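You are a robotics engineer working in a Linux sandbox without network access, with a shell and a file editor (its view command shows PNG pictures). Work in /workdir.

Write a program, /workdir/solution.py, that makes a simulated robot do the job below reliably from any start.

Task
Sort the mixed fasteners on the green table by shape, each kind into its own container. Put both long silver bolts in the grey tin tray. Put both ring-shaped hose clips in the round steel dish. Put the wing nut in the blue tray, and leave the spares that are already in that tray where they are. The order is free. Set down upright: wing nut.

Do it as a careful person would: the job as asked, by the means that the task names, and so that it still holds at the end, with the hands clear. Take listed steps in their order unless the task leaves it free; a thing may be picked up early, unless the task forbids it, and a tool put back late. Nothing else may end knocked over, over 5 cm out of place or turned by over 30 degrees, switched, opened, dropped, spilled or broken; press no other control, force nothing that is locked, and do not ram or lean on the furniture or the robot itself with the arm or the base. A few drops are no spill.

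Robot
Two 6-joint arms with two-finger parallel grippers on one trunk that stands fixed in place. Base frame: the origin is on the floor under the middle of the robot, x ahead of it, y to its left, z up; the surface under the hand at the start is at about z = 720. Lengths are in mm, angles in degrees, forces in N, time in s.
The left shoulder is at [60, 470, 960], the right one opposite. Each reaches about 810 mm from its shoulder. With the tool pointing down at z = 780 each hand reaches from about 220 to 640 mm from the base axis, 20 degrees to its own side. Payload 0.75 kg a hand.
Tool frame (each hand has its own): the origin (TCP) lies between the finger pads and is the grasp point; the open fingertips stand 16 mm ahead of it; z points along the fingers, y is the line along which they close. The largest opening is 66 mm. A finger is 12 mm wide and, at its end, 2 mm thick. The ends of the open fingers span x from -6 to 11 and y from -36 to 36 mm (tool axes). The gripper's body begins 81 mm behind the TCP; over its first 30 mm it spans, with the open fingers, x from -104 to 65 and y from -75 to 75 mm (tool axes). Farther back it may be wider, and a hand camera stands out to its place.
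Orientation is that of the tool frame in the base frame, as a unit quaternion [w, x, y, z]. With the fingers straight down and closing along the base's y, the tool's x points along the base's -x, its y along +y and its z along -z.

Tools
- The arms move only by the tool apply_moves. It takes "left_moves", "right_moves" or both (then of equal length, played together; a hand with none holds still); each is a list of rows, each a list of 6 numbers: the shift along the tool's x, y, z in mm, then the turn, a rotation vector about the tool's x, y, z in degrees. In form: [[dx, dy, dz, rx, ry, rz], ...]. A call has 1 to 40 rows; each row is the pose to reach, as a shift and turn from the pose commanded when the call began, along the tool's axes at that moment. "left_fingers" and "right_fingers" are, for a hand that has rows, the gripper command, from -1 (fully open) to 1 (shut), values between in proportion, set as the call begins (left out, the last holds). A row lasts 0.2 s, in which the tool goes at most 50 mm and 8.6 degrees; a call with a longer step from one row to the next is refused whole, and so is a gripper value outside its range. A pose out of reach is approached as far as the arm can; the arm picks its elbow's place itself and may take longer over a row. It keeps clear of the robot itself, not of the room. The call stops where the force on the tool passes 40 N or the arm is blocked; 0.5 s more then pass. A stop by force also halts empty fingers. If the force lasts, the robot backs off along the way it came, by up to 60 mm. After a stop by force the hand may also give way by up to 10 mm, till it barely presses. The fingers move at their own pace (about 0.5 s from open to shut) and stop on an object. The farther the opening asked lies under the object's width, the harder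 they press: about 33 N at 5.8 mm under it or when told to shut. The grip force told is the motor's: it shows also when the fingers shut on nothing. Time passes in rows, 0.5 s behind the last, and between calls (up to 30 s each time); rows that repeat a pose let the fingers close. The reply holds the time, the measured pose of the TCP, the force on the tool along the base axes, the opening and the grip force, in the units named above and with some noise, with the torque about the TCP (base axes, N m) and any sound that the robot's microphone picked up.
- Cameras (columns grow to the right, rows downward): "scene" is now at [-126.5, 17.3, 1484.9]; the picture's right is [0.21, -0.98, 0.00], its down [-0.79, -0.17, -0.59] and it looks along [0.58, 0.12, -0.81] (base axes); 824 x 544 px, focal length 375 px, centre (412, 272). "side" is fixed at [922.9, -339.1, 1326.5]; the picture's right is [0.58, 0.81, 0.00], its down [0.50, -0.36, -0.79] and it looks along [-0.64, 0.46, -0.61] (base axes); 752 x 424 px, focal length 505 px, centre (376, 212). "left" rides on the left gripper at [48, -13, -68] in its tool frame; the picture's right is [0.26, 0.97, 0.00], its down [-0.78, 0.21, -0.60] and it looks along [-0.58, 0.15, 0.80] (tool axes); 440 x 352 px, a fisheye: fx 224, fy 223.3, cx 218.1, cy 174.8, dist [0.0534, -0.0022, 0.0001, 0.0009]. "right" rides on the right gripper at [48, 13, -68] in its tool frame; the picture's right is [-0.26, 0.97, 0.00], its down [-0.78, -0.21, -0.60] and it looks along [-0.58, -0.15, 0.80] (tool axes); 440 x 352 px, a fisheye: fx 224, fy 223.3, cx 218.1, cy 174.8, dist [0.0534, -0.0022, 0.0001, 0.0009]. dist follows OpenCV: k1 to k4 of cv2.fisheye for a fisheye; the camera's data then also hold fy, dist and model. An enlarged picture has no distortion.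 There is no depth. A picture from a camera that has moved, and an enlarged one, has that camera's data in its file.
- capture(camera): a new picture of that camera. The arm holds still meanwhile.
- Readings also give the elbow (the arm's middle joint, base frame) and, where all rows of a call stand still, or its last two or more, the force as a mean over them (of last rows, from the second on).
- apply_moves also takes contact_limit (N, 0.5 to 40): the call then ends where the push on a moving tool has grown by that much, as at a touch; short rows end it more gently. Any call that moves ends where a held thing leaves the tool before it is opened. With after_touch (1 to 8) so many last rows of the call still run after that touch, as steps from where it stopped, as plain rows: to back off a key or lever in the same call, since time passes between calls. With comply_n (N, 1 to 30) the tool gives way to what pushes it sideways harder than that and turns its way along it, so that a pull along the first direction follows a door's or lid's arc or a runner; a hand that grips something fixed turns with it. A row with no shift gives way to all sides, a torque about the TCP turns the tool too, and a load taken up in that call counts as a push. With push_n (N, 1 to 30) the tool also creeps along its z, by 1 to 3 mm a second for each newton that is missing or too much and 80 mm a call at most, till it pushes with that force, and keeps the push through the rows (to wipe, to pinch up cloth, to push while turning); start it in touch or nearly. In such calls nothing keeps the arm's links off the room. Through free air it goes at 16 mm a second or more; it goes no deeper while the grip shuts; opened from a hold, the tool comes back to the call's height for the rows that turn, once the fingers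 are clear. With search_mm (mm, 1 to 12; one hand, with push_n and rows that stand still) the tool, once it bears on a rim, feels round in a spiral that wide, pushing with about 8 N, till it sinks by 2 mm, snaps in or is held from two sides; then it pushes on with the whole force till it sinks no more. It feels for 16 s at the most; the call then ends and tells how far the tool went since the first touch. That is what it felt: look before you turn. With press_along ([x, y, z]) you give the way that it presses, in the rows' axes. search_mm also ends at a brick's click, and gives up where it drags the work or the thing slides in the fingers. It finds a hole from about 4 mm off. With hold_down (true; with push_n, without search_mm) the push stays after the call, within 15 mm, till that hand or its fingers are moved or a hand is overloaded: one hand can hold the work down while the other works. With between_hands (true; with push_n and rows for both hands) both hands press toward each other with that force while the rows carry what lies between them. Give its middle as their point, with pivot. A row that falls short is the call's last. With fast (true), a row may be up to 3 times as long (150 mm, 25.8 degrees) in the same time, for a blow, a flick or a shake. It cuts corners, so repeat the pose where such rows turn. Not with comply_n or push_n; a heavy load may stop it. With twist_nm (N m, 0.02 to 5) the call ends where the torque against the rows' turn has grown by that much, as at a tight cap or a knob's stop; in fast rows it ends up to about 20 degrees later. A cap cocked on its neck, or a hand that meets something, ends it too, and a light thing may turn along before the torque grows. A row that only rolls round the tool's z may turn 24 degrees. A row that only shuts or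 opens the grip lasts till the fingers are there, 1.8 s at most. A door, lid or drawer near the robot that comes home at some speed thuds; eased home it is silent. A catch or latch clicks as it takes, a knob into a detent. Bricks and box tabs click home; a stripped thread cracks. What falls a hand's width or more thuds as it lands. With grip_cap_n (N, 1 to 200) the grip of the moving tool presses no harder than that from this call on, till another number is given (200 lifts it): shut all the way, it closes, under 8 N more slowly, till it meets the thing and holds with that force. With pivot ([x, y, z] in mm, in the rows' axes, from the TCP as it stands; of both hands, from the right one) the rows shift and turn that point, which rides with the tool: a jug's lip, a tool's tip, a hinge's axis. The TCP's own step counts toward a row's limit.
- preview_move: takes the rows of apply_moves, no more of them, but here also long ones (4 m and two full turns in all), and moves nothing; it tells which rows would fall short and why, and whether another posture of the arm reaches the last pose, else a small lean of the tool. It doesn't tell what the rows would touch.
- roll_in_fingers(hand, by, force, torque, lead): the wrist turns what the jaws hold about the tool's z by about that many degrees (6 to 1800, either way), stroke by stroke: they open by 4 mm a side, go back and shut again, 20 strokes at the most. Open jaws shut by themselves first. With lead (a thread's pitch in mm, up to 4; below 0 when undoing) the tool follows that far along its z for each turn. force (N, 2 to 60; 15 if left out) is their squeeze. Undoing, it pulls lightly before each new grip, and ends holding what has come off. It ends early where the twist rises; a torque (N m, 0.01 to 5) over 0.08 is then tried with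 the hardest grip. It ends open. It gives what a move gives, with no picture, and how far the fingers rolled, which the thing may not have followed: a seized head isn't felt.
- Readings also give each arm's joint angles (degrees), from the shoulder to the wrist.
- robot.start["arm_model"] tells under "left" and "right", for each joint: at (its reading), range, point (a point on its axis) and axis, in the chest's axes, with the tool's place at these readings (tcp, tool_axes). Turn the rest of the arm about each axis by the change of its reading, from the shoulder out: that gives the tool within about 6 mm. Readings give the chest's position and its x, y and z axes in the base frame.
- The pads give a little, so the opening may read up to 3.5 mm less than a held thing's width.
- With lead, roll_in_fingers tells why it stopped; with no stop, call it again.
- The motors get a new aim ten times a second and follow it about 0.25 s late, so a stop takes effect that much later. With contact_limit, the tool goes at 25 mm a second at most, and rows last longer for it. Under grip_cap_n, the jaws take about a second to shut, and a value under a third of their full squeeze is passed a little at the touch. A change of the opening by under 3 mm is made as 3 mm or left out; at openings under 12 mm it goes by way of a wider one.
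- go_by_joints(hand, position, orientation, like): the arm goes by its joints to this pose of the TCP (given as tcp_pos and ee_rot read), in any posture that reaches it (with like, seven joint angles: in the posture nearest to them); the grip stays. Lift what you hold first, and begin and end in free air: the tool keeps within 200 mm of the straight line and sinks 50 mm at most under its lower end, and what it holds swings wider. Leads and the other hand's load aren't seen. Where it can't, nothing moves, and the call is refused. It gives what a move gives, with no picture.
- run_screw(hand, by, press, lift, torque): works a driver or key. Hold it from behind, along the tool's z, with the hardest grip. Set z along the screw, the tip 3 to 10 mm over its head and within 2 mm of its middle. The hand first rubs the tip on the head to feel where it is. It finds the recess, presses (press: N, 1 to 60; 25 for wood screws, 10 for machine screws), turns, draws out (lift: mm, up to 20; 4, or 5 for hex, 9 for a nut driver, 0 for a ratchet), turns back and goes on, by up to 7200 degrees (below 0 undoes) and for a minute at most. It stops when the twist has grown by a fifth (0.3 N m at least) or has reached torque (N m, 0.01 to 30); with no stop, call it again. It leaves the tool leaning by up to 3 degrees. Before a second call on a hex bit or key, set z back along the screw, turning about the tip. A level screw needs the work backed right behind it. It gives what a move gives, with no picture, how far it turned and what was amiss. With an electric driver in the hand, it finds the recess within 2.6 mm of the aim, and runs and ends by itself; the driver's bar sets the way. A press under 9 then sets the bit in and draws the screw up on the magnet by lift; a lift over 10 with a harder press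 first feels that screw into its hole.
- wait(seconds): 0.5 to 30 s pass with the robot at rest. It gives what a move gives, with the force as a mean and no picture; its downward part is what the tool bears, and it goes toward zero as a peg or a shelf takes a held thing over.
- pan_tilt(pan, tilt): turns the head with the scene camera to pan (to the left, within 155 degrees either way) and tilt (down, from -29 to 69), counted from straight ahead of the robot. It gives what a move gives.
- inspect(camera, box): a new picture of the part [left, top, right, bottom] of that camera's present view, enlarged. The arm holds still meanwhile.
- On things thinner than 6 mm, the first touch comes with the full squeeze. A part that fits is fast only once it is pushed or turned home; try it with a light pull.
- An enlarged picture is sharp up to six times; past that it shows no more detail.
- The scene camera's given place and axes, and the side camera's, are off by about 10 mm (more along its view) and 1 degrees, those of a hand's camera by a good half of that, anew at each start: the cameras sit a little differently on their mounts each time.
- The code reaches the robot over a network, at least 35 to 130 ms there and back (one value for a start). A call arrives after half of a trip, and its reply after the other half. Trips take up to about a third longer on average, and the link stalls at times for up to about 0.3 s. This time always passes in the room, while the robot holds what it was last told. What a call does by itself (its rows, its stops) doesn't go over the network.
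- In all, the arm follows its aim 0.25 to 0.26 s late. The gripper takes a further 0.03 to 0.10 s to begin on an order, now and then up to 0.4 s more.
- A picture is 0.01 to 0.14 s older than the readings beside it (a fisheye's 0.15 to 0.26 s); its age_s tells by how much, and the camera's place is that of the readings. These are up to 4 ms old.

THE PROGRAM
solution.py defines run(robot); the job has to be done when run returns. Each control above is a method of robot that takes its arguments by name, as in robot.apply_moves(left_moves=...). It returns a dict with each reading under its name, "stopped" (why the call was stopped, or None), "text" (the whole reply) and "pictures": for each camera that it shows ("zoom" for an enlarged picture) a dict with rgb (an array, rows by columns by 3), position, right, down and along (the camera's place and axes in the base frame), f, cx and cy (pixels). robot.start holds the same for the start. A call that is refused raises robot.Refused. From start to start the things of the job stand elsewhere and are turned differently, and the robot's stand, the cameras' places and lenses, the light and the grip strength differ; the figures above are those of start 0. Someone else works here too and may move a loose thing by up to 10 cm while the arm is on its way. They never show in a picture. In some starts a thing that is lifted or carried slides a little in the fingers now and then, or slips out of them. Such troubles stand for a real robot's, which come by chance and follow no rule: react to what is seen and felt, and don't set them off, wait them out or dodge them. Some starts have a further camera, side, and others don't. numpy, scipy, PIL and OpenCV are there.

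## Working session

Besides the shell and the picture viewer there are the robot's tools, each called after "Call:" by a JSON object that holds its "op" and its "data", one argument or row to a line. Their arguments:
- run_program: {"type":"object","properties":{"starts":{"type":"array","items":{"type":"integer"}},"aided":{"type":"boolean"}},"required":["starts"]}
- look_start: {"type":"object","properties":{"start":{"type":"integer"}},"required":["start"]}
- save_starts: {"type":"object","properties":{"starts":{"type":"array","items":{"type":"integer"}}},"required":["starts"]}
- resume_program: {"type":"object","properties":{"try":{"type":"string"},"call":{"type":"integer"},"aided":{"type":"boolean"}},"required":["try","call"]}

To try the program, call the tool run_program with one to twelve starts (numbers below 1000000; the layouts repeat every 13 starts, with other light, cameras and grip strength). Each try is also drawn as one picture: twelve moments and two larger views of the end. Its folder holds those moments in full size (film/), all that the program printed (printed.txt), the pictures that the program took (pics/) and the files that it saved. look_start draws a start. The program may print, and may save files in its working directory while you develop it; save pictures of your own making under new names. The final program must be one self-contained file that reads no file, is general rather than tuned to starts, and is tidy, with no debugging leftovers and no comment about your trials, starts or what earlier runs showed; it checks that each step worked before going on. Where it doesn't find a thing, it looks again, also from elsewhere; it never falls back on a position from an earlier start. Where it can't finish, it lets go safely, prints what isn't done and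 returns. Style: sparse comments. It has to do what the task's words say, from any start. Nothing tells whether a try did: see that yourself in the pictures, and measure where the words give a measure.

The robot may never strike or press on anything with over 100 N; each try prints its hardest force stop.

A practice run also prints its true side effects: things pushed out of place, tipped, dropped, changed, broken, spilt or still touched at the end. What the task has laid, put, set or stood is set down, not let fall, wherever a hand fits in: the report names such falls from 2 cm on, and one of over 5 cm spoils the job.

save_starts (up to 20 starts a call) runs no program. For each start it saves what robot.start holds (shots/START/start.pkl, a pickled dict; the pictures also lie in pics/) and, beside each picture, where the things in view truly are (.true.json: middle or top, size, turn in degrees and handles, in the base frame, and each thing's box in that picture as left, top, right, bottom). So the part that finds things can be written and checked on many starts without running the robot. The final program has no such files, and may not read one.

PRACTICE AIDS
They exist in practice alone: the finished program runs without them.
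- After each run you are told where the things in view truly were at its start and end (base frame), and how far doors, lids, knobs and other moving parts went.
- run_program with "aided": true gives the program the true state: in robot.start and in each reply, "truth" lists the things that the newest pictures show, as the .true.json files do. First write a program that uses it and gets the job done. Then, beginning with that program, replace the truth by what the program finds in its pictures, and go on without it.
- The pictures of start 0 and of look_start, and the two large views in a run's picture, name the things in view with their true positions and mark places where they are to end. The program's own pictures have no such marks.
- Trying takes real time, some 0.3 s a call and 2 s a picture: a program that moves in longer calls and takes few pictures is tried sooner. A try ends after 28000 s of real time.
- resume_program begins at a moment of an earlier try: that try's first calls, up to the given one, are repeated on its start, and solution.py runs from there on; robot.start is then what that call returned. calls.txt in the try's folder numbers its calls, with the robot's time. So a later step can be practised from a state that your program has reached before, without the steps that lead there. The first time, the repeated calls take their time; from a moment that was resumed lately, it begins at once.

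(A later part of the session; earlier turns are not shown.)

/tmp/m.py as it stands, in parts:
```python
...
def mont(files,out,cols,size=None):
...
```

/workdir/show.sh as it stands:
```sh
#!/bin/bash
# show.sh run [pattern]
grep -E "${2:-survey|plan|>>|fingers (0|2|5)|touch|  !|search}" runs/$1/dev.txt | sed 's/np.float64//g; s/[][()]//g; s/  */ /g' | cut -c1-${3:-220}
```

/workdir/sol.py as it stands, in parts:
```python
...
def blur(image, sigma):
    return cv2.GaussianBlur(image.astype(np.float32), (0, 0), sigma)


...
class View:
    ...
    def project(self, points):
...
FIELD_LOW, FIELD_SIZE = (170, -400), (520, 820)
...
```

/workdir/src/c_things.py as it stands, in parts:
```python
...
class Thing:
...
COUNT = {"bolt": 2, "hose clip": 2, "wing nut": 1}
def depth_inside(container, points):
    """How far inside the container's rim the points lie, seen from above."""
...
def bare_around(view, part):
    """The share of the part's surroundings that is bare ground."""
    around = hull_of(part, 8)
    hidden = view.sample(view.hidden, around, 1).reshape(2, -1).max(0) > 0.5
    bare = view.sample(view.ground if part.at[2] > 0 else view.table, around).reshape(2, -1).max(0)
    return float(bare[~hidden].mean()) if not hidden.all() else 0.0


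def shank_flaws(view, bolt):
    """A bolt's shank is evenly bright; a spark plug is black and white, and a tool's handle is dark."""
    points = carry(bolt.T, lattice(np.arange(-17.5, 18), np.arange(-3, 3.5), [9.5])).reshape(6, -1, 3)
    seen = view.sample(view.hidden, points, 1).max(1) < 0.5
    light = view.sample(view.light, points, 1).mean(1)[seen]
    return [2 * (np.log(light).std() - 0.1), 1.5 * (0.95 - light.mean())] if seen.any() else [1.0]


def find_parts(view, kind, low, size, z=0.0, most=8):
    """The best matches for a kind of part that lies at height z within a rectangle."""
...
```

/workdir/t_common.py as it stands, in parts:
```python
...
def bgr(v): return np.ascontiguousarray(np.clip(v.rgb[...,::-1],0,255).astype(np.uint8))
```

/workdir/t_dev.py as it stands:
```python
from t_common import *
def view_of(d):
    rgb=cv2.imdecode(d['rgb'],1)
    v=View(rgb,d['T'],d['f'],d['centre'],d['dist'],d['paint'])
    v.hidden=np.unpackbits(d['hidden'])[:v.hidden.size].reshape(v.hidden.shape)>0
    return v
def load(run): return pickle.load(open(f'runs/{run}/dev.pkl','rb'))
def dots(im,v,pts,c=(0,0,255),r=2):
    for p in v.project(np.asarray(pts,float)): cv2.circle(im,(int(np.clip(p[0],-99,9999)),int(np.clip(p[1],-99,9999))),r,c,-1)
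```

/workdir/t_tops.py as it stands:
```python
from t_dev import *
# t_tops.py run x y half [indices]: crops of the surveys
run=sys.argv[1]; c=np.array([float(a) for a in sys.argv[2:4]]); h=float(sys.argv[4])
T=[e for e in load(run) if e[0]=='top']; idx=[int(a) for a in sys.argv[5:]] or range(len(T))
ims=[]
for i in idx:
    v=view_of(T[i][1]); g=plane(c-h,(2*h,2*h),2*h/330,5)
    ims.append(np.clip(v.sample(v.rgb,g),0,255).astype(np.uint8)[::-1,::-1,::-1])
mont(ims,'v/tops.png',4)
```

Call:
{"op": "run_program", "data": {
  "starts": [115,116,117,118,119,120],
  "aided": true
}}

```text
start 115: the program ran to its end; ended at 253 s after 223 calls; force stops 0; side effects: none; picture: runs/025_start115/film.png
truly, at the start (base frame, mm): bolt middle [271.0, -87.0, 729.0], turned -178.0 degrees; tin scrap tray middle [433.0, -146.0, 731.0], turned 40.0 degrees; bolt middle [454.0, 44.0, 729.0], turned 15.0 degrees; hose clip middle [293.0, 91.0, 726.0], turned 153.0 degrees; steel parts dish middle [448.0, 303.0, 741.0], turned -171.0 degrees; hose clip middle [428.0, 100.0, 726.0], turned 96.0 degrees; wing nut middle [395.0, 191.0, 730.0], turned -29.0 degrees; blue spares tray middle [662.0, 151.0, 731.0], turned 176.0 degrees; black test probe middle [625.0, 385.0, 725.0], turned -180.0 degrees; multimeter dial middle [618.0, 485.0, 751.0], turned to -0.0 degrees (shut -48.0, open 48.0); spark plug middle [582.0, -67.0, 728.0], turned 160.0 degrees; pink multimeter middle [615.0, 485.0, 738.0], turned 90.0 degrees; clear glass fuse middle [565.0, -190.0, 723.0], turned 110.0 degrees; yellow spare coil middle [662.0, 122.0, 733.0], turned 170.0 degrees; blown glass fuse middle [595.0, -150.0, 723.0], turned 55.0 degrees; spare fibre washer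 middle [719.0, 181.0, 722.0], turned -177.0 degrees
truly, at the end (base frame, mm): bolt middle [454.0, -126.0, 731.0], turned 159.0 degrees; tin scrap tray middle [433.0, -146.0, 731.0], turned 40.0 degrees; bolt middle [422.0, -162.0, 731.0], turned 10.0 degrees; hose clip middle [453.0, 271.0, 740.0], turned 163.0 degrees; steel parts dish middle [448.0, 303.0, 741.0], turned -171.0 degrees; hose clip middle [430.0, 320.0, 740.0], turned 100.0 degrees; wing nut middle [621.0, 159.0, 732.0], turned -31.0 degrees; blue spares tray middle [663.0, 151.0, 731.0], turned 176.0 degrees; multimeter dial middle [618.0, 485.0, 751.0], turned to -0.0 degrees (shut -48.0, open 48.0); pink multimeter middle [615.0, 485.0, 738.0], turned 90.0 degrees; pliers middle [582.0, -317.0, 728.0], turned 102.0 degrees; black test probe middle [625.0, 385.0, 725.0], turned -180.0 degrees
truly, parts that move: multimeter dial turns from -48 (shut) to 48 (open) degrees: -0 at the start, -0 to -0 on the way, -0 at the end
All parts are in their containers.

start 116: the program ran to its end; ended at 415 s after 348 calls; force stops 0; side effects: none; picture: runs/025_start116/film.png
truly, at the start (base frame, mm): bolt middle [322.0, -114.0, 729.0], turned -87.0 degrees; tin scrap tray middle [426.0, -183.0, 731.0], turned 101.0 degrees; bolt middle [400.0, -81.0, 729.0], turned -172.0 degrees; hose clip middle [293.0, 122.0, 726.0], turned -32.0 degrees; steel parts dish middle [382.0, 288.0, 741.0], turned -133.0 degrees; hose clip middle [376.0, 120.0, 726.0], turned 180.0 degrees; wing nut middle [420.0, 143.0, 730.0], turned -90.0 degrees; blue spares tray middle [651.0, 121.0, 731.0], turned 9.0 degrees; spark plug middle [582.0, -68.0, 728.0], turned 160.0 degrees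; clear glass fuse middle [565.0, -190.0, 723.0], turned 110.0 degrees; blown glass fuse middle [595.0, -150.0, 723.0], turned 55.0 degrees; copper wire reel middle [653.0, -47.0, 744.0], turned 100.0 degrees; insulating tape middle [645.0, -165.0, 729.0], turned 90.0 degrees; blue spare coil middle [591.0, 140.0, 733.0], turned 17.0 degrees; spare fibre washer middle [602.0, 80.0, 722.0], turned 15.0 degrees; solder reel middle [650.0, -230.0, 733.0], turned 120.0 degrees
truly, at the end (base frame, mm): bolt middle [419.0, -159.0, 731.0], turned -143.0 degrees; tin scrap tray middle [426.0, -183.0, 731.0], turned 101.0 degrees; bolt middle [430.0, -199.0, 730.0], turned 172.0 degrees; hose clip middle [358.0, 286.0, 740.0], turned 37.0 degrees; steel parts dish middle [382.0, 288.0, 741.0], turned -133.0 degrees; hose clip middle [415.0, 293.0, 740.0], turned -61.0 degrees; wing nut middle [598.0, 104.0, 732.0], turned 180.0 degrees; blue spares tray middle [651.0, 121.0, 731.0], turned 9.0 degrees; multimeter dial middle [618.0, 485.0, 751.0], turned to -0.0 degrees (shut -48.0, open 48.0); pink multimeter middle [615.0, 485.0, 738.0], turned 90.0 degrees; pliers middle [582.0, -318.0, 728.0], turned 102.0 degrees; black test probe middle [625.0, 385.0, 725.0], turned -180.0 degrees
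truly, parts that move: multimeter dial turns from -48 (shut) to 48 (open) degrees: -0 at the start, -0 to -0 on the way, -0 at the end
the bolt has been moved
 stopped in row 5 (right hand): the held thing left the tool
the place is not free
the blue tray has been moved
All parts are in their containers.

start 117: the program ran to its end; ended at 598 s after 455 calls; force stops 0; side effects: hose clip tipped; picture: runs/025_start117/film.png
truly, at the start (base frame, mm): bolt middle [330.0, 65.0, 729.0], turned -72.0 degrees; tin scrap tray middle [449.0, -108.0, 731.0], turned -15.0 degrees; bolt middle [470.0, 35.0, 729.0], turned -180.0 degrees; hose clip middle [304.0, 246.0, 726.0], turned -118.0 degrees; steel parts dish middle [433.0, 237.0, 741.0], turned 89.0 degrees; hose clip middle [460.0, 100.0, 726.0], turned 66.0 degrees; wing nut middle [265.0, 62.0, 730.0], turned -146.0 degrees; blue spares tray middle [624.0, 133.0, 731.0], turned -114.0 degrees; spark plug middle [582.0, -67.0, 728.0], turned 160.0 degrees; spare fibre washer middle [589.0, 261.0, 720.0], turned -106.0 degrees; clear glass fuse middle [565.0, -190.0, 723.0], turned 110.0 degrees; blown glass fuse middle [595.0, -150.0, 723.0], turned 55.0 degrees; copper wire reel middle [653.0, -47.0, 744.0], turned 100.0 degrees; spare fibre washer middle [599.0, 154.0, 722.0], turned -121.0 degrees; black test probe middle [625.0, 385.0, 725.0], turned -180.0 degrees; multimeter dial middle [618.0, 485.0, 751.0], turned to -0.0 degrees (shut -48.0, open 48.0)
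truly, at the end (base frame, mm): bolt middle [473.0, -115.0, 731.0], turned -132.0 degrees; tin scrap tray middle [449.0, -108.0, 731.0], turned -15.0 degrees; bolt middle [426.0, -106.0, 731.0], turned -144.0 degrees; hose clip middle [442.0, 216.0, 740.0], turned -106.0 degrees; steel parts dish middle [433.0, 237.0, 741.0], turned 89.0 degrees; hose clip middle [455.0, 148.0, 744.0], turned 28.0 degrees; wing nut middle [591.0, 113.0, 732.0], turned -30.0 degrees; blue spares tray middle [624.0, 133.0, 731.0], turned -114.0 degrees; multimeter dial middle [618.0, 485.0, 751.0], turned to -0.0 degrees (shut -48.0, open 48.0); pliers middle [582.0, -317.0, 728.0], turned 102.0 degrees; pink multimeter middle [615.0, 485.0, 738.0], turned 90.0 degrees; black test probe middle [625.0, 385.0, 725.0], turned -180.0 degrees; spare fibre washer middle [589.0, 261.0, 720.0], turned -106.0 degrees
truly, parts that move: multimeter dial turns from -48 (shut) to 48 (open) degrees: -0 at the start, -0 to -0 on the way, -0 at the end
: stopped in row 7 (left hand): the held thing left the tool
the hose clip is not below the fingers
: stopped in row 7 (left hand): the held thing left the tool
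Not done: 1 hose clip(s) not seen in the steel dish

start 118: the program ran to its end; ended at 240 s after 207 calls; force stops 0; side effects: none; picture: runs/025_start118/film.png
truly, at the start (base frame, mm): bolt middle [359.0, -246.0, 729.0], turned -166.0 degrees; tin scrap tray middle [463.0, -186.0, 731.0], turned -86.0 degrees; bolt middle [367.0, -151.0, 729.0], turned -76.0 degrees; hose clip middle [277.0, -7.0, 726.0], turned -46.0 degrees; steel parts dish middle [346.0, 198.0, 741.0], turned 170.0 degrees; hose clip middle [354.0, 40.0, 726.0], turned -84.0 degrees; wing nut middle [406.0, -30.0, 730.0], turned -117.0 degrees; blue spares tray middle [605.0, 27.0, 731.0], turned -86.0 degrees; spark plug middle [582.0, -167.0, 728.0], turned 160.0 degrees; clear glass fuse middle [565.0, -290.0, 723.0], turned 110.0 degrees; blown glass fuse middle [595.0, -250.0, 723.0], turned 55.0 degrees; spare fibre washer middle [569.0, 80.0, 722.0], turned -81.0 degrees; spare fibre washer middle [574.0, 34.0, 722.0], turned -93.0 degrees; copper wire reel middle [653.0, -147.0, 744.0], turned 100.0 degrees; insulating tape middle [645.0, -265.0, 729.0], turned 90.0 degrees; blue spare coil middle [629.0, -4.0, 733.0], turned -48.0 degrees
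truly, at the end (base frame, mm): bolt middle [344.0, -254.0, 729.0], turned -154.0 degrees; tin scrap tray middle [463.0, -186.0, 731.0], turned -86.0 degrees; bolt middle [465.0, -213.0, 731.0], turned -150.0 degrees; hose clip middle [347.0, 227.0, 740.0], turned -59.0 degrees; steel parts dish middle [346.0, 198.0, 741.0], turned 170.0 degrees; hose clip middle [355.0, 176.0, 740.0], turned -107.0 degrees; wing nut middle [603.0, 68.0, 732.0], turned -19.0 degrees; blue spares tray middle [605.0, 27.0, 731.0], turned -86.0 degrees; pliers middle [582.0, -417.0, 728.0], turned 102.0 degrees; clear glass fuse middle [565.0, -290.0, 723.0], turned 110.0 degrees; top left parts cabinet drawer middle [574.0, 761.0, 968.0], slid to 0.0 (shut 0.0, open 125.0); multimeter dial middle [618.0, 385.0, 751.0], turned to -0.0 degrees (shut -48.0, open 48.0); pink multimeter middle [615.0, 385.0, 738.0], turned 90.0 degrees; second left parts cabinet drawer middle [574.0, 761.0, 895.0], slid to 0.0 (shut 0.0, open 125.0); blown glass fuse middle [595.0, -250.0, 723.0], turned 55.0 degrees
truly, parts that move: multimeter dial turns from -48 (shut) to 48 (open) degrees: -0 at the start, -0 to -0 on the way, -0 at the end; top left parts cabinet drawer slides from 0 (shut) to 125 (open) mm: 0 at the start, 0 to 0 on the way, 0 at the end; second left parts cabinet drawer slides from 0 (shut) to 125 (open) mm: 0 at the start, 0 to 0 on the way, 0 at the end
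 stopped in row 1 (right hand): the held thing left the tool
All parts are in their containers.

start 119: the program ran to its end; ended at 289 s after 240 calls; force stops 0; side effects: none; picture: runs/025_start119/film.png
truly, at the start (base frame, mm): bolt middle [273.0, 27.0, 729.0], turned -110.0 degrees; tin scrap tray middle [388.0, -118.0, 731.0], turned -164.0 degrees; bolt middle [490.0, 24.0, 729.0], turned -7.0 degrees; hose clip middle [353.0, 278.0, 726.0], turned 75.0 degrees; steel parts dish middle [526.0, 259.0, 744.0], turned -7.0 degrees; hose clip middle [429.0, 141.0, 726.0], turned 91.0 degrees; wing nut middle [324.0, 36.0, 730.0], turned -179.0 degrees; blue spares tray middle [595.0, 80.0, 731.0], turned 90.0 degrees; blue spare coil middle [567.0, 25.0, 733.0], turned 98.0 degrees; spark plug middle [582.0, -67.0, 728.0], turned 160.0 degrees; yellow spare coil middle [567.0, 79.0, 733.0], turned 84.0 degrees; clear glass fuse middle [565.0, -190.0, 723.0], turned 110.0 degrees; blown glass fuse middle [595.0, -150.0, 723.0], turned 55.0 degrees; copper wire reel middle [653.0, -47.0, 744.0], turned 100.0 degrees; spare fibre washer middle [628.0, 25.0, 722.0], turned 95.0 degrees; spare fibre washer middle [626.0, 71.0, 722.0], turned 83.0 degrees
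truly, at the end (base frame, mm): bolt middle [364.0, -124.0, 731.0], turned -101.0 degrees; tin scrap tray middle [388.0, -118.0, 731.0], turned -164.0 degrees; bolt middle [418.0, -107.0, 731.0], turned -62.0 degrees; hose clip middle [539.0, 235.0, 745.0], turned 75.0 degrees; steel parts dish middle [518.0, 264.0, 744.0], turned -6.0 degrees; hose clip middle [504.0, 286.0, 742.0], turned 79.0 degrees; wing nut middle [583.0, 125.0, 732.0], turned 159.0 degrees; blue spares tray middle [595.0, 80.0, 731.0], turned 90.0 degrees; multimeter dial middle [618.0, 485.0, 751.0], turned to -0.0 degrees (shut -48.0, open 48.0); pink multimeter middle [615.0, 485.0, 738.0], turned 90.0 degrees; pliers middle [582.0, -317.0, 728.0], turned 102.0 degrees; black test probe middle [625.0, 385.0, 725.0], turned -180.0 degrees
truly, parts that move: multimeter dial turns from -48 (shut) to 48 (open) degrees: -0 at the start, -0 to -0 on the way, -0 at the end
the hose clip has been moved
All parts are in their containers.

start 120: the program ran to its end; ended at 282 s after 238 calls; force stops 0; side effects: none; picture: runs/025_start120/film.png
truly, at the start (base frame, mm): bolt middle [268.0, -183.0, 729.0], turned -136.0 degrees; tin scrap tray middle [429.0, -291.0, 731.0], turned 92.0 degrees; bolt middle [397.0, -50.0, 729.0], turned -20.0 degrees; hose clip middle [300.0, 161.0, 726.0], turned 141.0 degrees; steel parts dish middle [435.0, 169.0, 741.0], turned 167.0 degrees; hose clip middle [280.0, 1.0, 726.0], turned 13.0 degrees; wing nut middle [234.0, -110.0, 730.0], turned -5.0 degrees; blue spares tray middle [601.0, -17.0, 731.0], turned 11.0 degrees; clear glass fuse middle [515.0, -290.0, 723.0], turned 110.0 degrees; blown glass fuse middle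 [545.0, -250.0, 723.0], turned 55.0 degrees; spark plug middle [532.0, -168.0, 728.0], turned 160.0 degrees; insulating tape middle [595.0, -265.0, 729.0], turned 90.0 degrees; solder reel middle [600.0, -330.0, 733.0], turned 120.0 degrees; pliers middle [532.0, -418.0, 728.0], turned 102.0 degrees; copper wire reel middle [603.0, -147.0, 744.0], turned 100.0 degrees; flux pot lid middle [635.0, -205.0, 723.0], turned 90.0 degrees
truly, at the end (base frame, mm): bolt middle [428.0, -316.0, 731.0], turned -161.0 degrees; tin scrap tray middle [429.0, -291.0, 731.0], turned 92.0 degrees; bolt middle [431.0, -265.0, 731.0], turned 29.0 degrees; hose clip middle [430.0, 134.0, 740.0], turned 131.0 degrees; steel parts dish middle [435.0, 169.0, 741.0], turned 167.0 degrees; hose clip middle [429.0, 187.0, 740.0], turned 85.0 degrees; wing nut middle [573.0, -31.0, 732.0], turned -142.0 degrees; blue spares tray middle [601.0, -17.0, 731.0], turned 11.0 degrees; multimeter dial middle [568.0, 385.0, 751.0], turned to -0.0 degrees (shut -48.0, open 48.0); pliers middle [532.0, -418.0, 728.0], turned 102.0 degrees; pink multimeter middle [565.0, 385.0, 738.0], turned 90.0 degrees; clear glass fuse middle [515.0, -290.0, 723.0], turned 110.0 degrees; top left parts cabinet drawer middle [524.0, 761.0, 968.0], slid to 0.0 (shut 0.0, open 125.0); red test probe middle [575.0, 490.0, 725.0], turned 180.0 degrees; blown glass fuse middle [545.0, -250.0, 723.0], turned 55.0 degrees; solder reel middle [600.0, -330.0, 733.0], turned 120.0 degrees
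truly, parts that move: multimeter dial turns from -48 (shut) to 48 (open) degrees: -0 at the start, -0 to -0 on the way, -0 at the end; top left parts cabinet drawer slides from 0 (shut) to 125 (open) mm: 0 at the start, 0 to 0 on the way, 0 at the end; second left parts cabinet drawer slides from 0 (shut) to 125 (open) mm: 0 at the start, 0 to 0 on the way, 0 at the end
the hose clip is not below the fingers
All parts are in their containers.
```

```bash
cd /workdir && ./show.sh 025_start118 'survey|plan|>>|  !|search' | tail -14; python3 t_tops.py 025_start118 410 -220 120
```

```text
survey 64 t73 'bolt', 374., -171., 0.15, 'hose', 287., -22., 0.33, 'wing', 413., -50., 0.18 in 'hose', 366., 154., 0.38 469., -206., 355., 179., 613., 5.
 plan bolt right 10 374. -171. 7. 100. 0. 0. 470. -233. 9. 30. 0. 0. lift 34. 34.
survey 100 t115 'hose', 287., -22., 0.34, 'wing', 413., -50., 0.2 in 'bolt', 474., -228., 0.26, 'hose', 366., 154., 0.39 469., -206., 355., 179., 613., 5.
 plan hose clip left 16 287. -22. 7. -111. 0. 0. 359. 209. 21. -110. 0. 0. lift 54. 54.
survey 140 t162 'wing', 413., -50., 0.19 in 'bolt', 475., -228., 0.28, 'hose', 356., 208., 0.39, 'hose', 366., 154., 0.38 469., -206., 355., 179., 613., 5.
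 plan wing nut left 46 413. -50. 9. -115. 29. 0. 610. 50. 11. -20. 29. 0. lift 36. 36.
survey 178 t205 in 'bolt', 474., -228., 0.27, 'hose', 356., 208., 0.4, 'hose', 366., 154., 0.38, 'wing', 609., 46., 0.19 469., -206., 355., 179., 613., 5.
 searched 'bolt', 367., -266., 0.16 in 'bolt', 461., -238., 0.32, 'hose', 356., 208., 0.4, 'hose', 366., 154., 0.38, 'wing', 609., 46., 0.19
 plan bolt right 4 367. -266. 7. 14. 0. 0. 468. -185. 9. 40. 0. 0. lift 34. 34.
 ! 193 apply_moves stopped in row 1 right hand: the held thing left the tool; the comma 
>> the right arm did not get there: stopped in row 1 right hand: the held thing left the tool; looking again
survey 203 t231 in 'bolt', 475., -228., 0.27, 'hose', 357., 208., 0.39, 'hose', 366., 154., 0.38, 'wing', 609., 46., 0.19 469., -206., 355., 179., 613., 5.
 searched in 'bolt', 479., -227., 0.3, 'bolt', 455., -242., 0.06, 'hose', 357., 208., 0.39, 'hose', 366., 154., 0.38, 'wing', 609., 46., 0.19
>> All parts are in their containers.
```

View /workdir/v/tops.png

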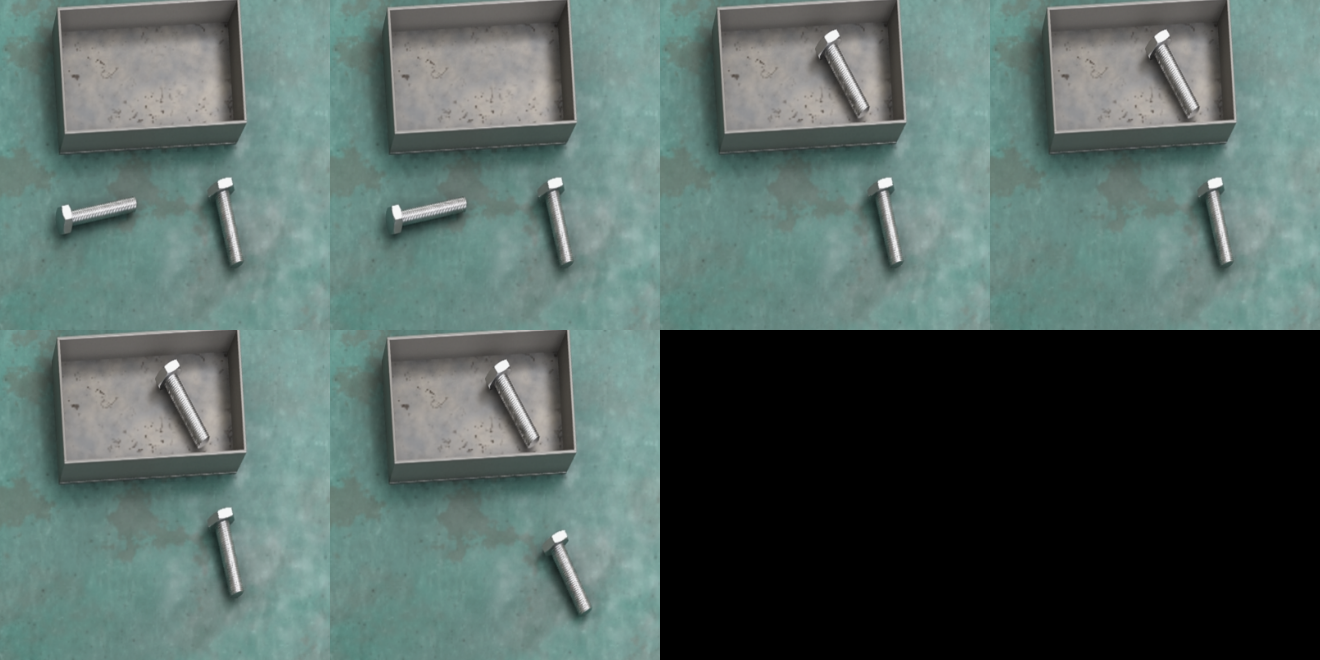

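```bash
cd /workdir && cat t_bolt.py; cat > t_b2.py <<'EOF'
from t_dev import *
for e in load('025_start118'):
    if e[0]=='top':
        v=view_of(e[1])
        for p in find_parts(v,'bolt',FIELD_LOW,FIELD_SIZE)[:3]:
            print('(%.0f %.0f) %.2f'%(*p.at[:2],p.score),np.round(shank_flaws(v,p),2).tolist(),'bare %.2f'%bare_around(v,p),end=' | ')
        print()
EOF
python3 t_b2.py
```

```text
from t_dev import *
rows=[]; 
for f in sorted(glob.glob('runs/01[0-9]*/dev.pkl'))+sorted(glob.glob('runs/02*/dev.pkl')):
    run=f.split('/')[1]
    try: L=load(run)
    except Exception: continue
    for n,e in enumerate(L):
        if e[0]=='top':
            try: v=view_of(e[1])
            except Exception: continue
            if any(r[0]==run and r[1]=='top' for r in rows): continue
            low,size,tag=FIELD_LOW,FIELD_SIZE,'top'
        elif e[0]=='look' and e[5] is not None and 'hidden' in e[2]:
            v=view_of(e[2]); low,size,tag=e[5][:2]-85,(170,170),'hand'
            if v.eye[2]<100: continue
        else: continue
        for p in find_parts(v,'bolt',low,size,most=4):
            if p.score>-.2 and (tag=='top' or in_full_view(v,p)):
                g=carry(p.T,lattice(np.arange(-40,40,.25),np.arange(-16,16,.25),[8.])).reshape(320,128,3)
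                im=v.sample(v.rgb,g); light=v.sample(v.light,g)
                rows.append((run,tag,n,p.at,p.score,v.f[0]/np.linalg.norm(p.at-v.eye),np.clip(im,0,255).astype(np.uint8),light.astype(np.float16)))
pickle.dump(rows,open('bolts.pkl','wb')); print(len(rows))
(374 -171) 0.15 [-0.17000000178813934, -0.6700000166893005] bare 0.99 | (368 -265) -0.04 [-0.15000000596046448, -0.4699999988079071] bare 1.00 | (598 -193) -0.26 [0.1599999964237213, -0.7900000214576721] bare 0.87 | 
(374 -171) 0.15 [-0.1599999964237213, -0.6600000262260437] bare 0.99 | (367 -265) -0.04 [-0.1599999964237213, -0.4699999988079071] bare 1.00 | (591 -191) -0.26 [0.23999999463558197, -0.6899999976158142] bare 0.87 | 
(367 -265) -0.05 [-0.1599999964237213, -0.49000000953674316] bare 1.00 | (600 -193) -0.31 [0.2199999988079071, -0.7400000095367432] bare 0.86 | (664 -373) -0.74 [0.10999999940395355, -0.8500000238418579] bare 0.36 | 
(367 -265) -0.04 [-0.1599999964237213, -0.47999998927116394] bare 1.00 | (600 -193) -0.31 [0.20999999344348907, -0.75] bare 0.86 | (663 -373) -0.73 [0.10999999940395355, -0.8600000143051147] bare 0.36 | 
(367 -265) -0.04 [-0.1599999964237213, -0.47999998927116394] bare 1.00 | (591 -191) -0.27 [0.25, -0.6899999976158142] bare 0.87 | (663 -373) -0.74 [0.10999999940395355, -0.8600000143051147] bare 0.36 | 
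(349 -274) -0.04 [-0.18000000715255737, -0.5400000214576721] bare 1.00 | (598 -193) -0.26 [0.1599999964237213, -0.7799999713897705] bare 0.87 | (663 -373) -0.74 [0.10999999940395355, -0.8500000238418579] bare 0.36 | 
```

```bash
cd /workdir && cat > t_marg.py <<'EOF'
from t_dev import *
from multiprocessing import Pool
def one(f):
    run=f.split('/')[1]
    try:
        e=next(e for e in load(run) if e[0]=='top'); v=view_of(e[1])
    except Exception: return None
    C=[Thing(**c) for c in e[2].values() if c]
    out=[]
    for k in COUNT:
        ps=[p for p in find_parts(v,k,FIELD_LOW,FIELD_SIZE) if not any(depth_inside(c,p.at)>0 for c in C)]
        out.append([p.score for p in ps][:COUNT[k]+1]+[-1]*max(0,COUNT[k]+1-len(ps)))
    return run,out
fs={}
for f in sorted(glob.glob('runs/01[5-9]*/dev.pkl')+glob.glob('runs/0[2-9]*/dev.pkl')): fs[f.split('start')[1]]=f
with Pool(2) as P: R=[r for r in P.map(one,list(fs.values())) if r]
for i,k in enumerate(COUNT):
    S=np.array([r[1][i] for r in R]); print(k,len(S))
    print('  worst true',np.sort(S[:,-2])[:14].round(2).tolist()); print('  best false',np.sort(S[:,-1])[::-1][:10].round(2).tolist())
EOF
time python3 t_marg.py
```

```text
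bolt 38
  worst true [-0.24, -0.23, -0.23, -0.21, -0.2, -0.19, -0.18, -0.17, -0.16, -0.04, 0.0, 0.01, 0.03, 0.05]
  best false [-0.13, -0.15, -0.18, -0.18, -0.19, -0.19, -0.2, -0.2, -0.21, -0.21]
hose clip 38
  worst true [-0.06, -0.05, 0.04, 0.05, 0.06, 0.07, 0.09, 0.1, 0.1, 0.11, 0.11, 0.12, 0.16, 0.18]
  best false [-0.27, -0.29, -0.31, -0.32, -0.32, -0.33, -0.33, -0.34, -0.34, -0.34]
wing nut 38
  worst true [-0.11, 0.06, 0.11, 0.12, 0.14, 0.15, 0.16, 0.16, 0.16, 0.17, 0.17, 0.18, 0.19, 0.2]
  best false [-0.02, -0.07, -0.08, -0.08, -0.08, -0.1, -0.11, -0.12, -0.13, -0.14]
real	0m27.149s
user	0m49.751s
sys	0m0.869s
```

```bash
cd /workdir && ./show.sh 025_start117 'survey|plan|>>|  !|search' 200 | head -16; python3 t_tops.py 025_start117 440 170 110 0 1 2 3 4 5 6 7
```

```text
survey 24 t21 'bolt', 457., 37., 0.18, 'bolt', 316., 67., 0.18, 'hose', 293., 246., 0.35, 'hose', 440., 105., 0.33, 'wing', 250., 65., 0.27 in 434., -105., 418., 239., 609., 135.
 plan hose clip left 7 440. 105. 7. -51. 0. 0. 400. 259. 21. -30. 0. 0. lift 54. 43.3
 ! 35 apply_moves stopped in row 7 left hand: the held thing left the tool; the comman 
>> the left arm did not get there: stopped in row 7 left hand: the held thing left the tool; looking again
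survey 45 t54 'bolt', 458., 37., 0.18, 'bolt', 316., 67., 0.18, 'hose', 293., 246., 0.34, 'hose', 430., 142., 0.32, 'wing', 250., 65., 0.27 in 434., -105., 418., 239., 609., 135.
 plan hose clip left 7 293. 246. 7. -33. 0. 0. 429. 216. 21. -35. 0. 0. lift 54. 43.1
>> the hose clip is not below the fingers; looking again
survey 58 t72 'bolt', 458., 37., 0.18, 'bolt', 316., 67., 0.18, 'hose', 430., 142., 0.33, 'hose', 300., 188., 0.32, 'wing', 250., 65., 0.27 in 434., -105., 418., 239., 609., 135.
 plan hose clip left 10 300. 188. 7. 4. 0. 0. 429. 216. 21. -35. 0. 0. lift 54. 43.2
survey 98 t119 'bolt', 458., 37., 0.18, 'bolt', 316., 67., 0.18, 'hose', 430., 142., 0.33, 'wing', 250., 65., 0.27 in 'hose', 424., 215., 0.33 434., -105., 418., 239., 609., 135.
 plan bolt right 18 316. 67. 8. 105. 10. 0. 460. -112. 10. 50. 10. 0. lift 34. 34.
survey 139 t167 'bolt', 458., 37., 0.18, 'hose', 430., 142., 0.33, 'wing', 250., 65., 0.27 in 'bolt', 459., -106., 0.28, 'hose', 424., 215., 0.32 434., -105., 418., 239., 609., 135.
 plan hose clip left 21 430. 142. 8. -68. -10. 0. 418. 269. 22. -50. -10. 0. lift 54. 54.
 ! 150 apply_moves stopped in row 7 left hand: the held thing left the tool; the comman 
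>> the left arm did not get there: stopped in row 7 left hand: the held thing left the tool; looking again
survey 160 t193 'bolt', 457., 37., 0.18, 'wing', 250., 65., 0.27 in 'bolt', 458., -108., 0.27, 'hose', 424., 215., 0.34 434., -105., 418., 239., 609., 135.
```

View /workdir/v/tops.png

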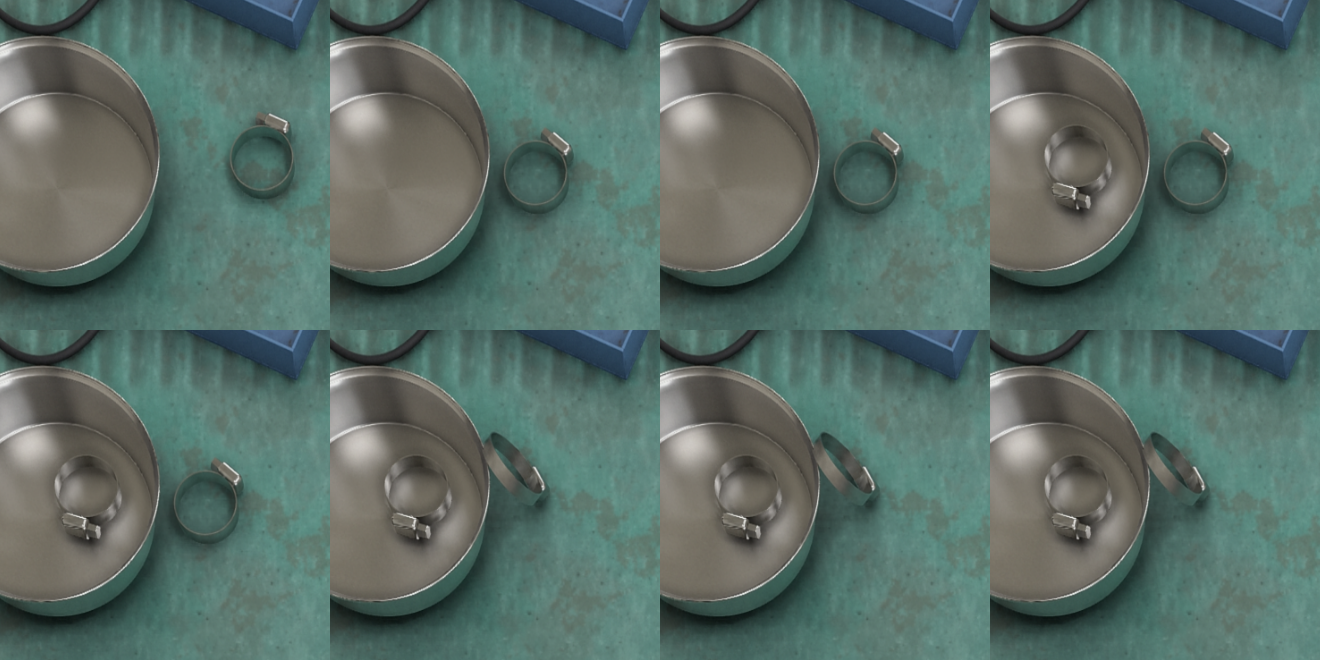

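```bash
cd /workdir && ./show.sh 025_start117 '.' 200 | sed -n '4,13p'; ./show.sh 025_start117 '.' 200 | grep -A8 'plan hose clip left 21'; sed -n '33,37p;148,152p' runs/025_start117/calls.txt | cut -c1-700; ls runs/025_start117/film runs/025_start117
```

```text
survey 24 t21 'bolt', 457., 37., 0.18, 'bolt', 316., 67., 0.18, 'hose', 293., 246., 0.35, 'hose', 440., 105., 0.33, 'wing', 250., 65., 0.27 in 434., -105., 418., 239., 609., 135.
 plan hose clip left 7 440. 105. 7. -51. 0. 0. 400. 259. 21. -30. 0. 0. lift 54. 43.3
 look 27 z62 err -0.4 -0.5 -0.7 dfix -0.8 -0.4 -0.1 0.1 -0.1 -0. w61.9
 look 29 z27 err -2.1 -0.2 -0.7 dfix 0.3 0.2 0.1 -0. -0.1 0. w61.9
 look 33 z7 err 0.3 -0.4 0.3 dfix 0.2 -0.3 0.3 0. 0. -0. w61.9
 fingers 0 ->40.3 440.6 104.8 6.3
 ! 35 apply_moves stopped in row 7 left hand: the held thing left the tool; the comman 
>> the left arm did not get there: stopped in row 7 left hand: the held thing left the tool; looking again
survey 45 t54 'bolt', 458., 37., 0.18, 'bolt', 316., 67., 0.18, 'hose', 293., 246., 0.34, 'hose', 430., 142., 0.32, 'wing', 250., 65., 0.27 in 434., -105., 418., 239., 609., 135.
 plan hose clip left 7 293. 246. 7. -33. 0. 0. 429. 216. 21. -35. 0. 0. lift 54. 43.1
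 plan hose clip left 21 430. 142. 8. -68. -10. 0. 418. 269. 22. -50. -10. 0. lift 54. 54.
 look 142 z62 err -1.8 -1. -2.5 dfix 0.6 0.2 0.3 0. 0.3 0.1 w61.9
 look 144 z28 err 1. 1.2 1.9 dfix 0.3 0.1 0. 0. -0. 0. w61.9
 look 148 z8 err 0.2 0. 1.5 dfix -0.3 -0.1 -0.2 0. -0. 0. w61.9
 fingers 0 ->40.9 432.1 139.1 9. 
 ! 150 apply_moves stopped in row 7 left hand: the held thing left the tool; the comman 
>> the left arm did not get there: stopped in row 7 left hand: the held thing left the tool; looking again
survey 160 t193 'bolt', 457., 37., 0.18, 'wing', 250., 65., 0.27 in 'bolt', 458., -108., 0.27, 'hose', 424., 215., 0.34 434., -105., 418., 239., 609., 135.
 plan wing nut left 25 250. 65. 8. -145. 18. 0. 575. 118. 10. -30. 18. 0. lift 36. 36.
33 44.9 s inspect
34 46.6 s apply_moves
35 48.9 s apply_moves
36 50.1 s apply_moves
37 51.0 s go_by_joints
148 183.9 s inspect
149 185.6 s apply_moves
150 188.1 s apply_moves
151 189.3 s apply_moves
152 190.1 s go_by_joints
runs/025_start117:
calls.txt
dev.pkl
dev.txt
film
film.png
pics
printed.txt
solution.py

runs/025_start117/film:
00_0s.png
01_21s.png
02_49s.png
03_88s.png
04_112s.png
05_144s.png
06_186s.png
07_240s.png
08_300s.png
09_394s.png
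10_489s.png
11_598s.png
```

```bash
cd /workdir && python3 - <<'EOF'
import cv2,numpy as np
a=[cv2.imread(f'runs/025_start117/film/{n}.png') for n in ('02_49s','06_186s')]
print(a[0].shape); cv2.imwrite('v/a.png',np.hstack(a))
EOF
grep -h -B8 'held thing left' runs/*/dev.txt | grep -E 'fingers 0|  !' | sed 's/; the comm.*//; s/apply_moves stopped in//' | paste - - | cut -c1-150 | tail -40
```

```text
(400, 640, 3)
   fingers 0 ->8.5	  ! 67  row 5 (right hand): the held thing left the tool
   fingers 0 ->40.0	  ! 35  row 5 (left hand): the held thing left the tool
   fingers 0 ->40.0	  ! 120  row 8 (left hand): the held thing left the tool
   fingers 0 ->8.2	  ! 141  row 5 (right hand): the held thing left the tool
   fingers 0 ->12.8 [261.9 119.3  10.6]	  ! 146  row 5 (left hand): the held thing left the tool
   fingers 0 ->40.2 [416.9  99.5   6. ]	  ! 36  row 8 (left hand): the held thing left the tool
   fingers 0 ->40.5 [413.2  63.6   6.8]	  ! 83  row 7 (left hand): the held thing left the tool
   fingers 0 ->40.2 [419.5  64.5   7. ]	  ! 104  row 7 (left hand): the held thing left the tool
   fingers 0 ->34.9 [311.3 -80.3   9.5]	  ! 661 apply_moves  ['the left wrist leant on something, up to 4 N']
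  ! 664  row 16 (left hand): the held thing left the tool	   fingers 0 ->8.3 [460.9  53.2   9.6]
  ! 290  row 7 (right hand): the held thing left the tool	   fingers 0 ->8.3 [ 338.5 -146.4    6.9]
  ! 75  row 8 (right hand): the held thing left the tool	   fingers 0 ->39.1 [473.5 132.5   5.9]
  ! 49  row 9 (left hand): the held thing left the tool	   fingers 0 ->8.4 [399.6 -73.5   6.9]
  ! 86  row 5 (right hand): the held thing left the tool	   fingers 0 ->40.3 [440.6 104.8   6.3]
  ! 35  row 7 (left hand): the held thing left the tool	   fingers 0 ->40.9 [432.1 139.1   9. ]
  ! 150  row 7 (left hand): the held thing left the tool	   fingers 0 ->8.5 [ 368.3 -266.2    8.2]
  ! 193  row 1 (right hand): the held thing left the tool	
```

View /workdir/v/a.png

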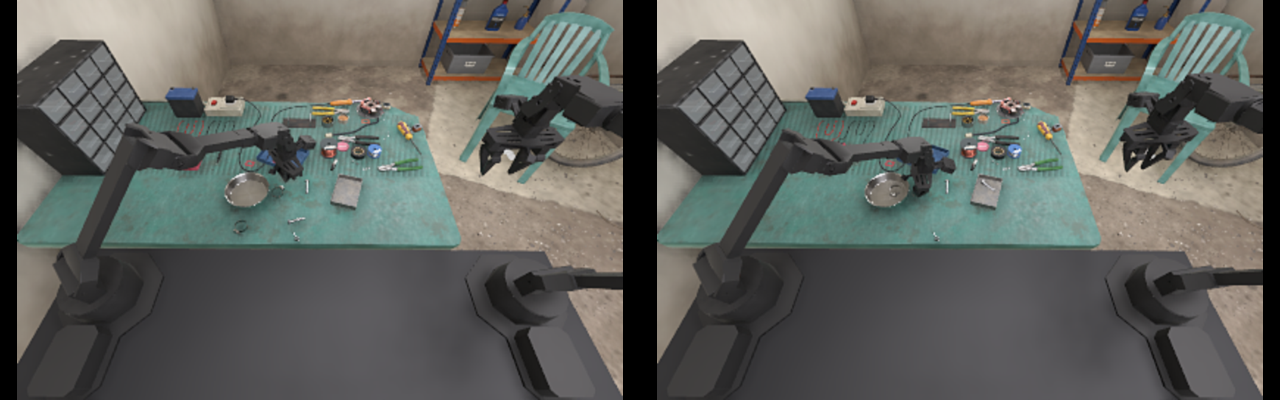

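```bash
cd /workdir && cat > t_stray.py <<'EOF'
from t_dev import *
ims=[]
for run,c in (('025_start117',(440,150)),('019_start102',(400,210))):
    T=[e for e in load(run) if e[0]=='top']; a,b=view_of(T[0][1]),view_of(T[-1][1])
    d=blur(np.abs(a.log-b.log).max(2),1.0)
    uv=b.project(np.r_[c,20.]).astype(int); w=np.s_[uv[1]-150:uv[1]+150,uv[0]-150:uv[0]+150]
    ims+=[bgr(b)[w],cv2.cvtColor(np.uint8(np.clip(d[w]*600,0,255)),8),np.uint8(np.dstack([d>0.12,(d>0.12)&~b.table,~b.table])[w]*255),bgr(a)[w]]
    print(np.percentile(d[b.table&a.table],[50,90,99]))
mont(ims,'v/a.png',4)
EOF
python3 t_stray.py; ./show.sh 019_start102 'survey' | tail -1
```

```text
[0.  0.  0.3]
[0.  0.  0.3]
survey 360 t732 in 'bolt', 439., -121., 0.19, 'bolt', 414., -157., 0.12, 'hose', 467., 297., 0.26 429., -145., 442., 303., 658., 152.
```

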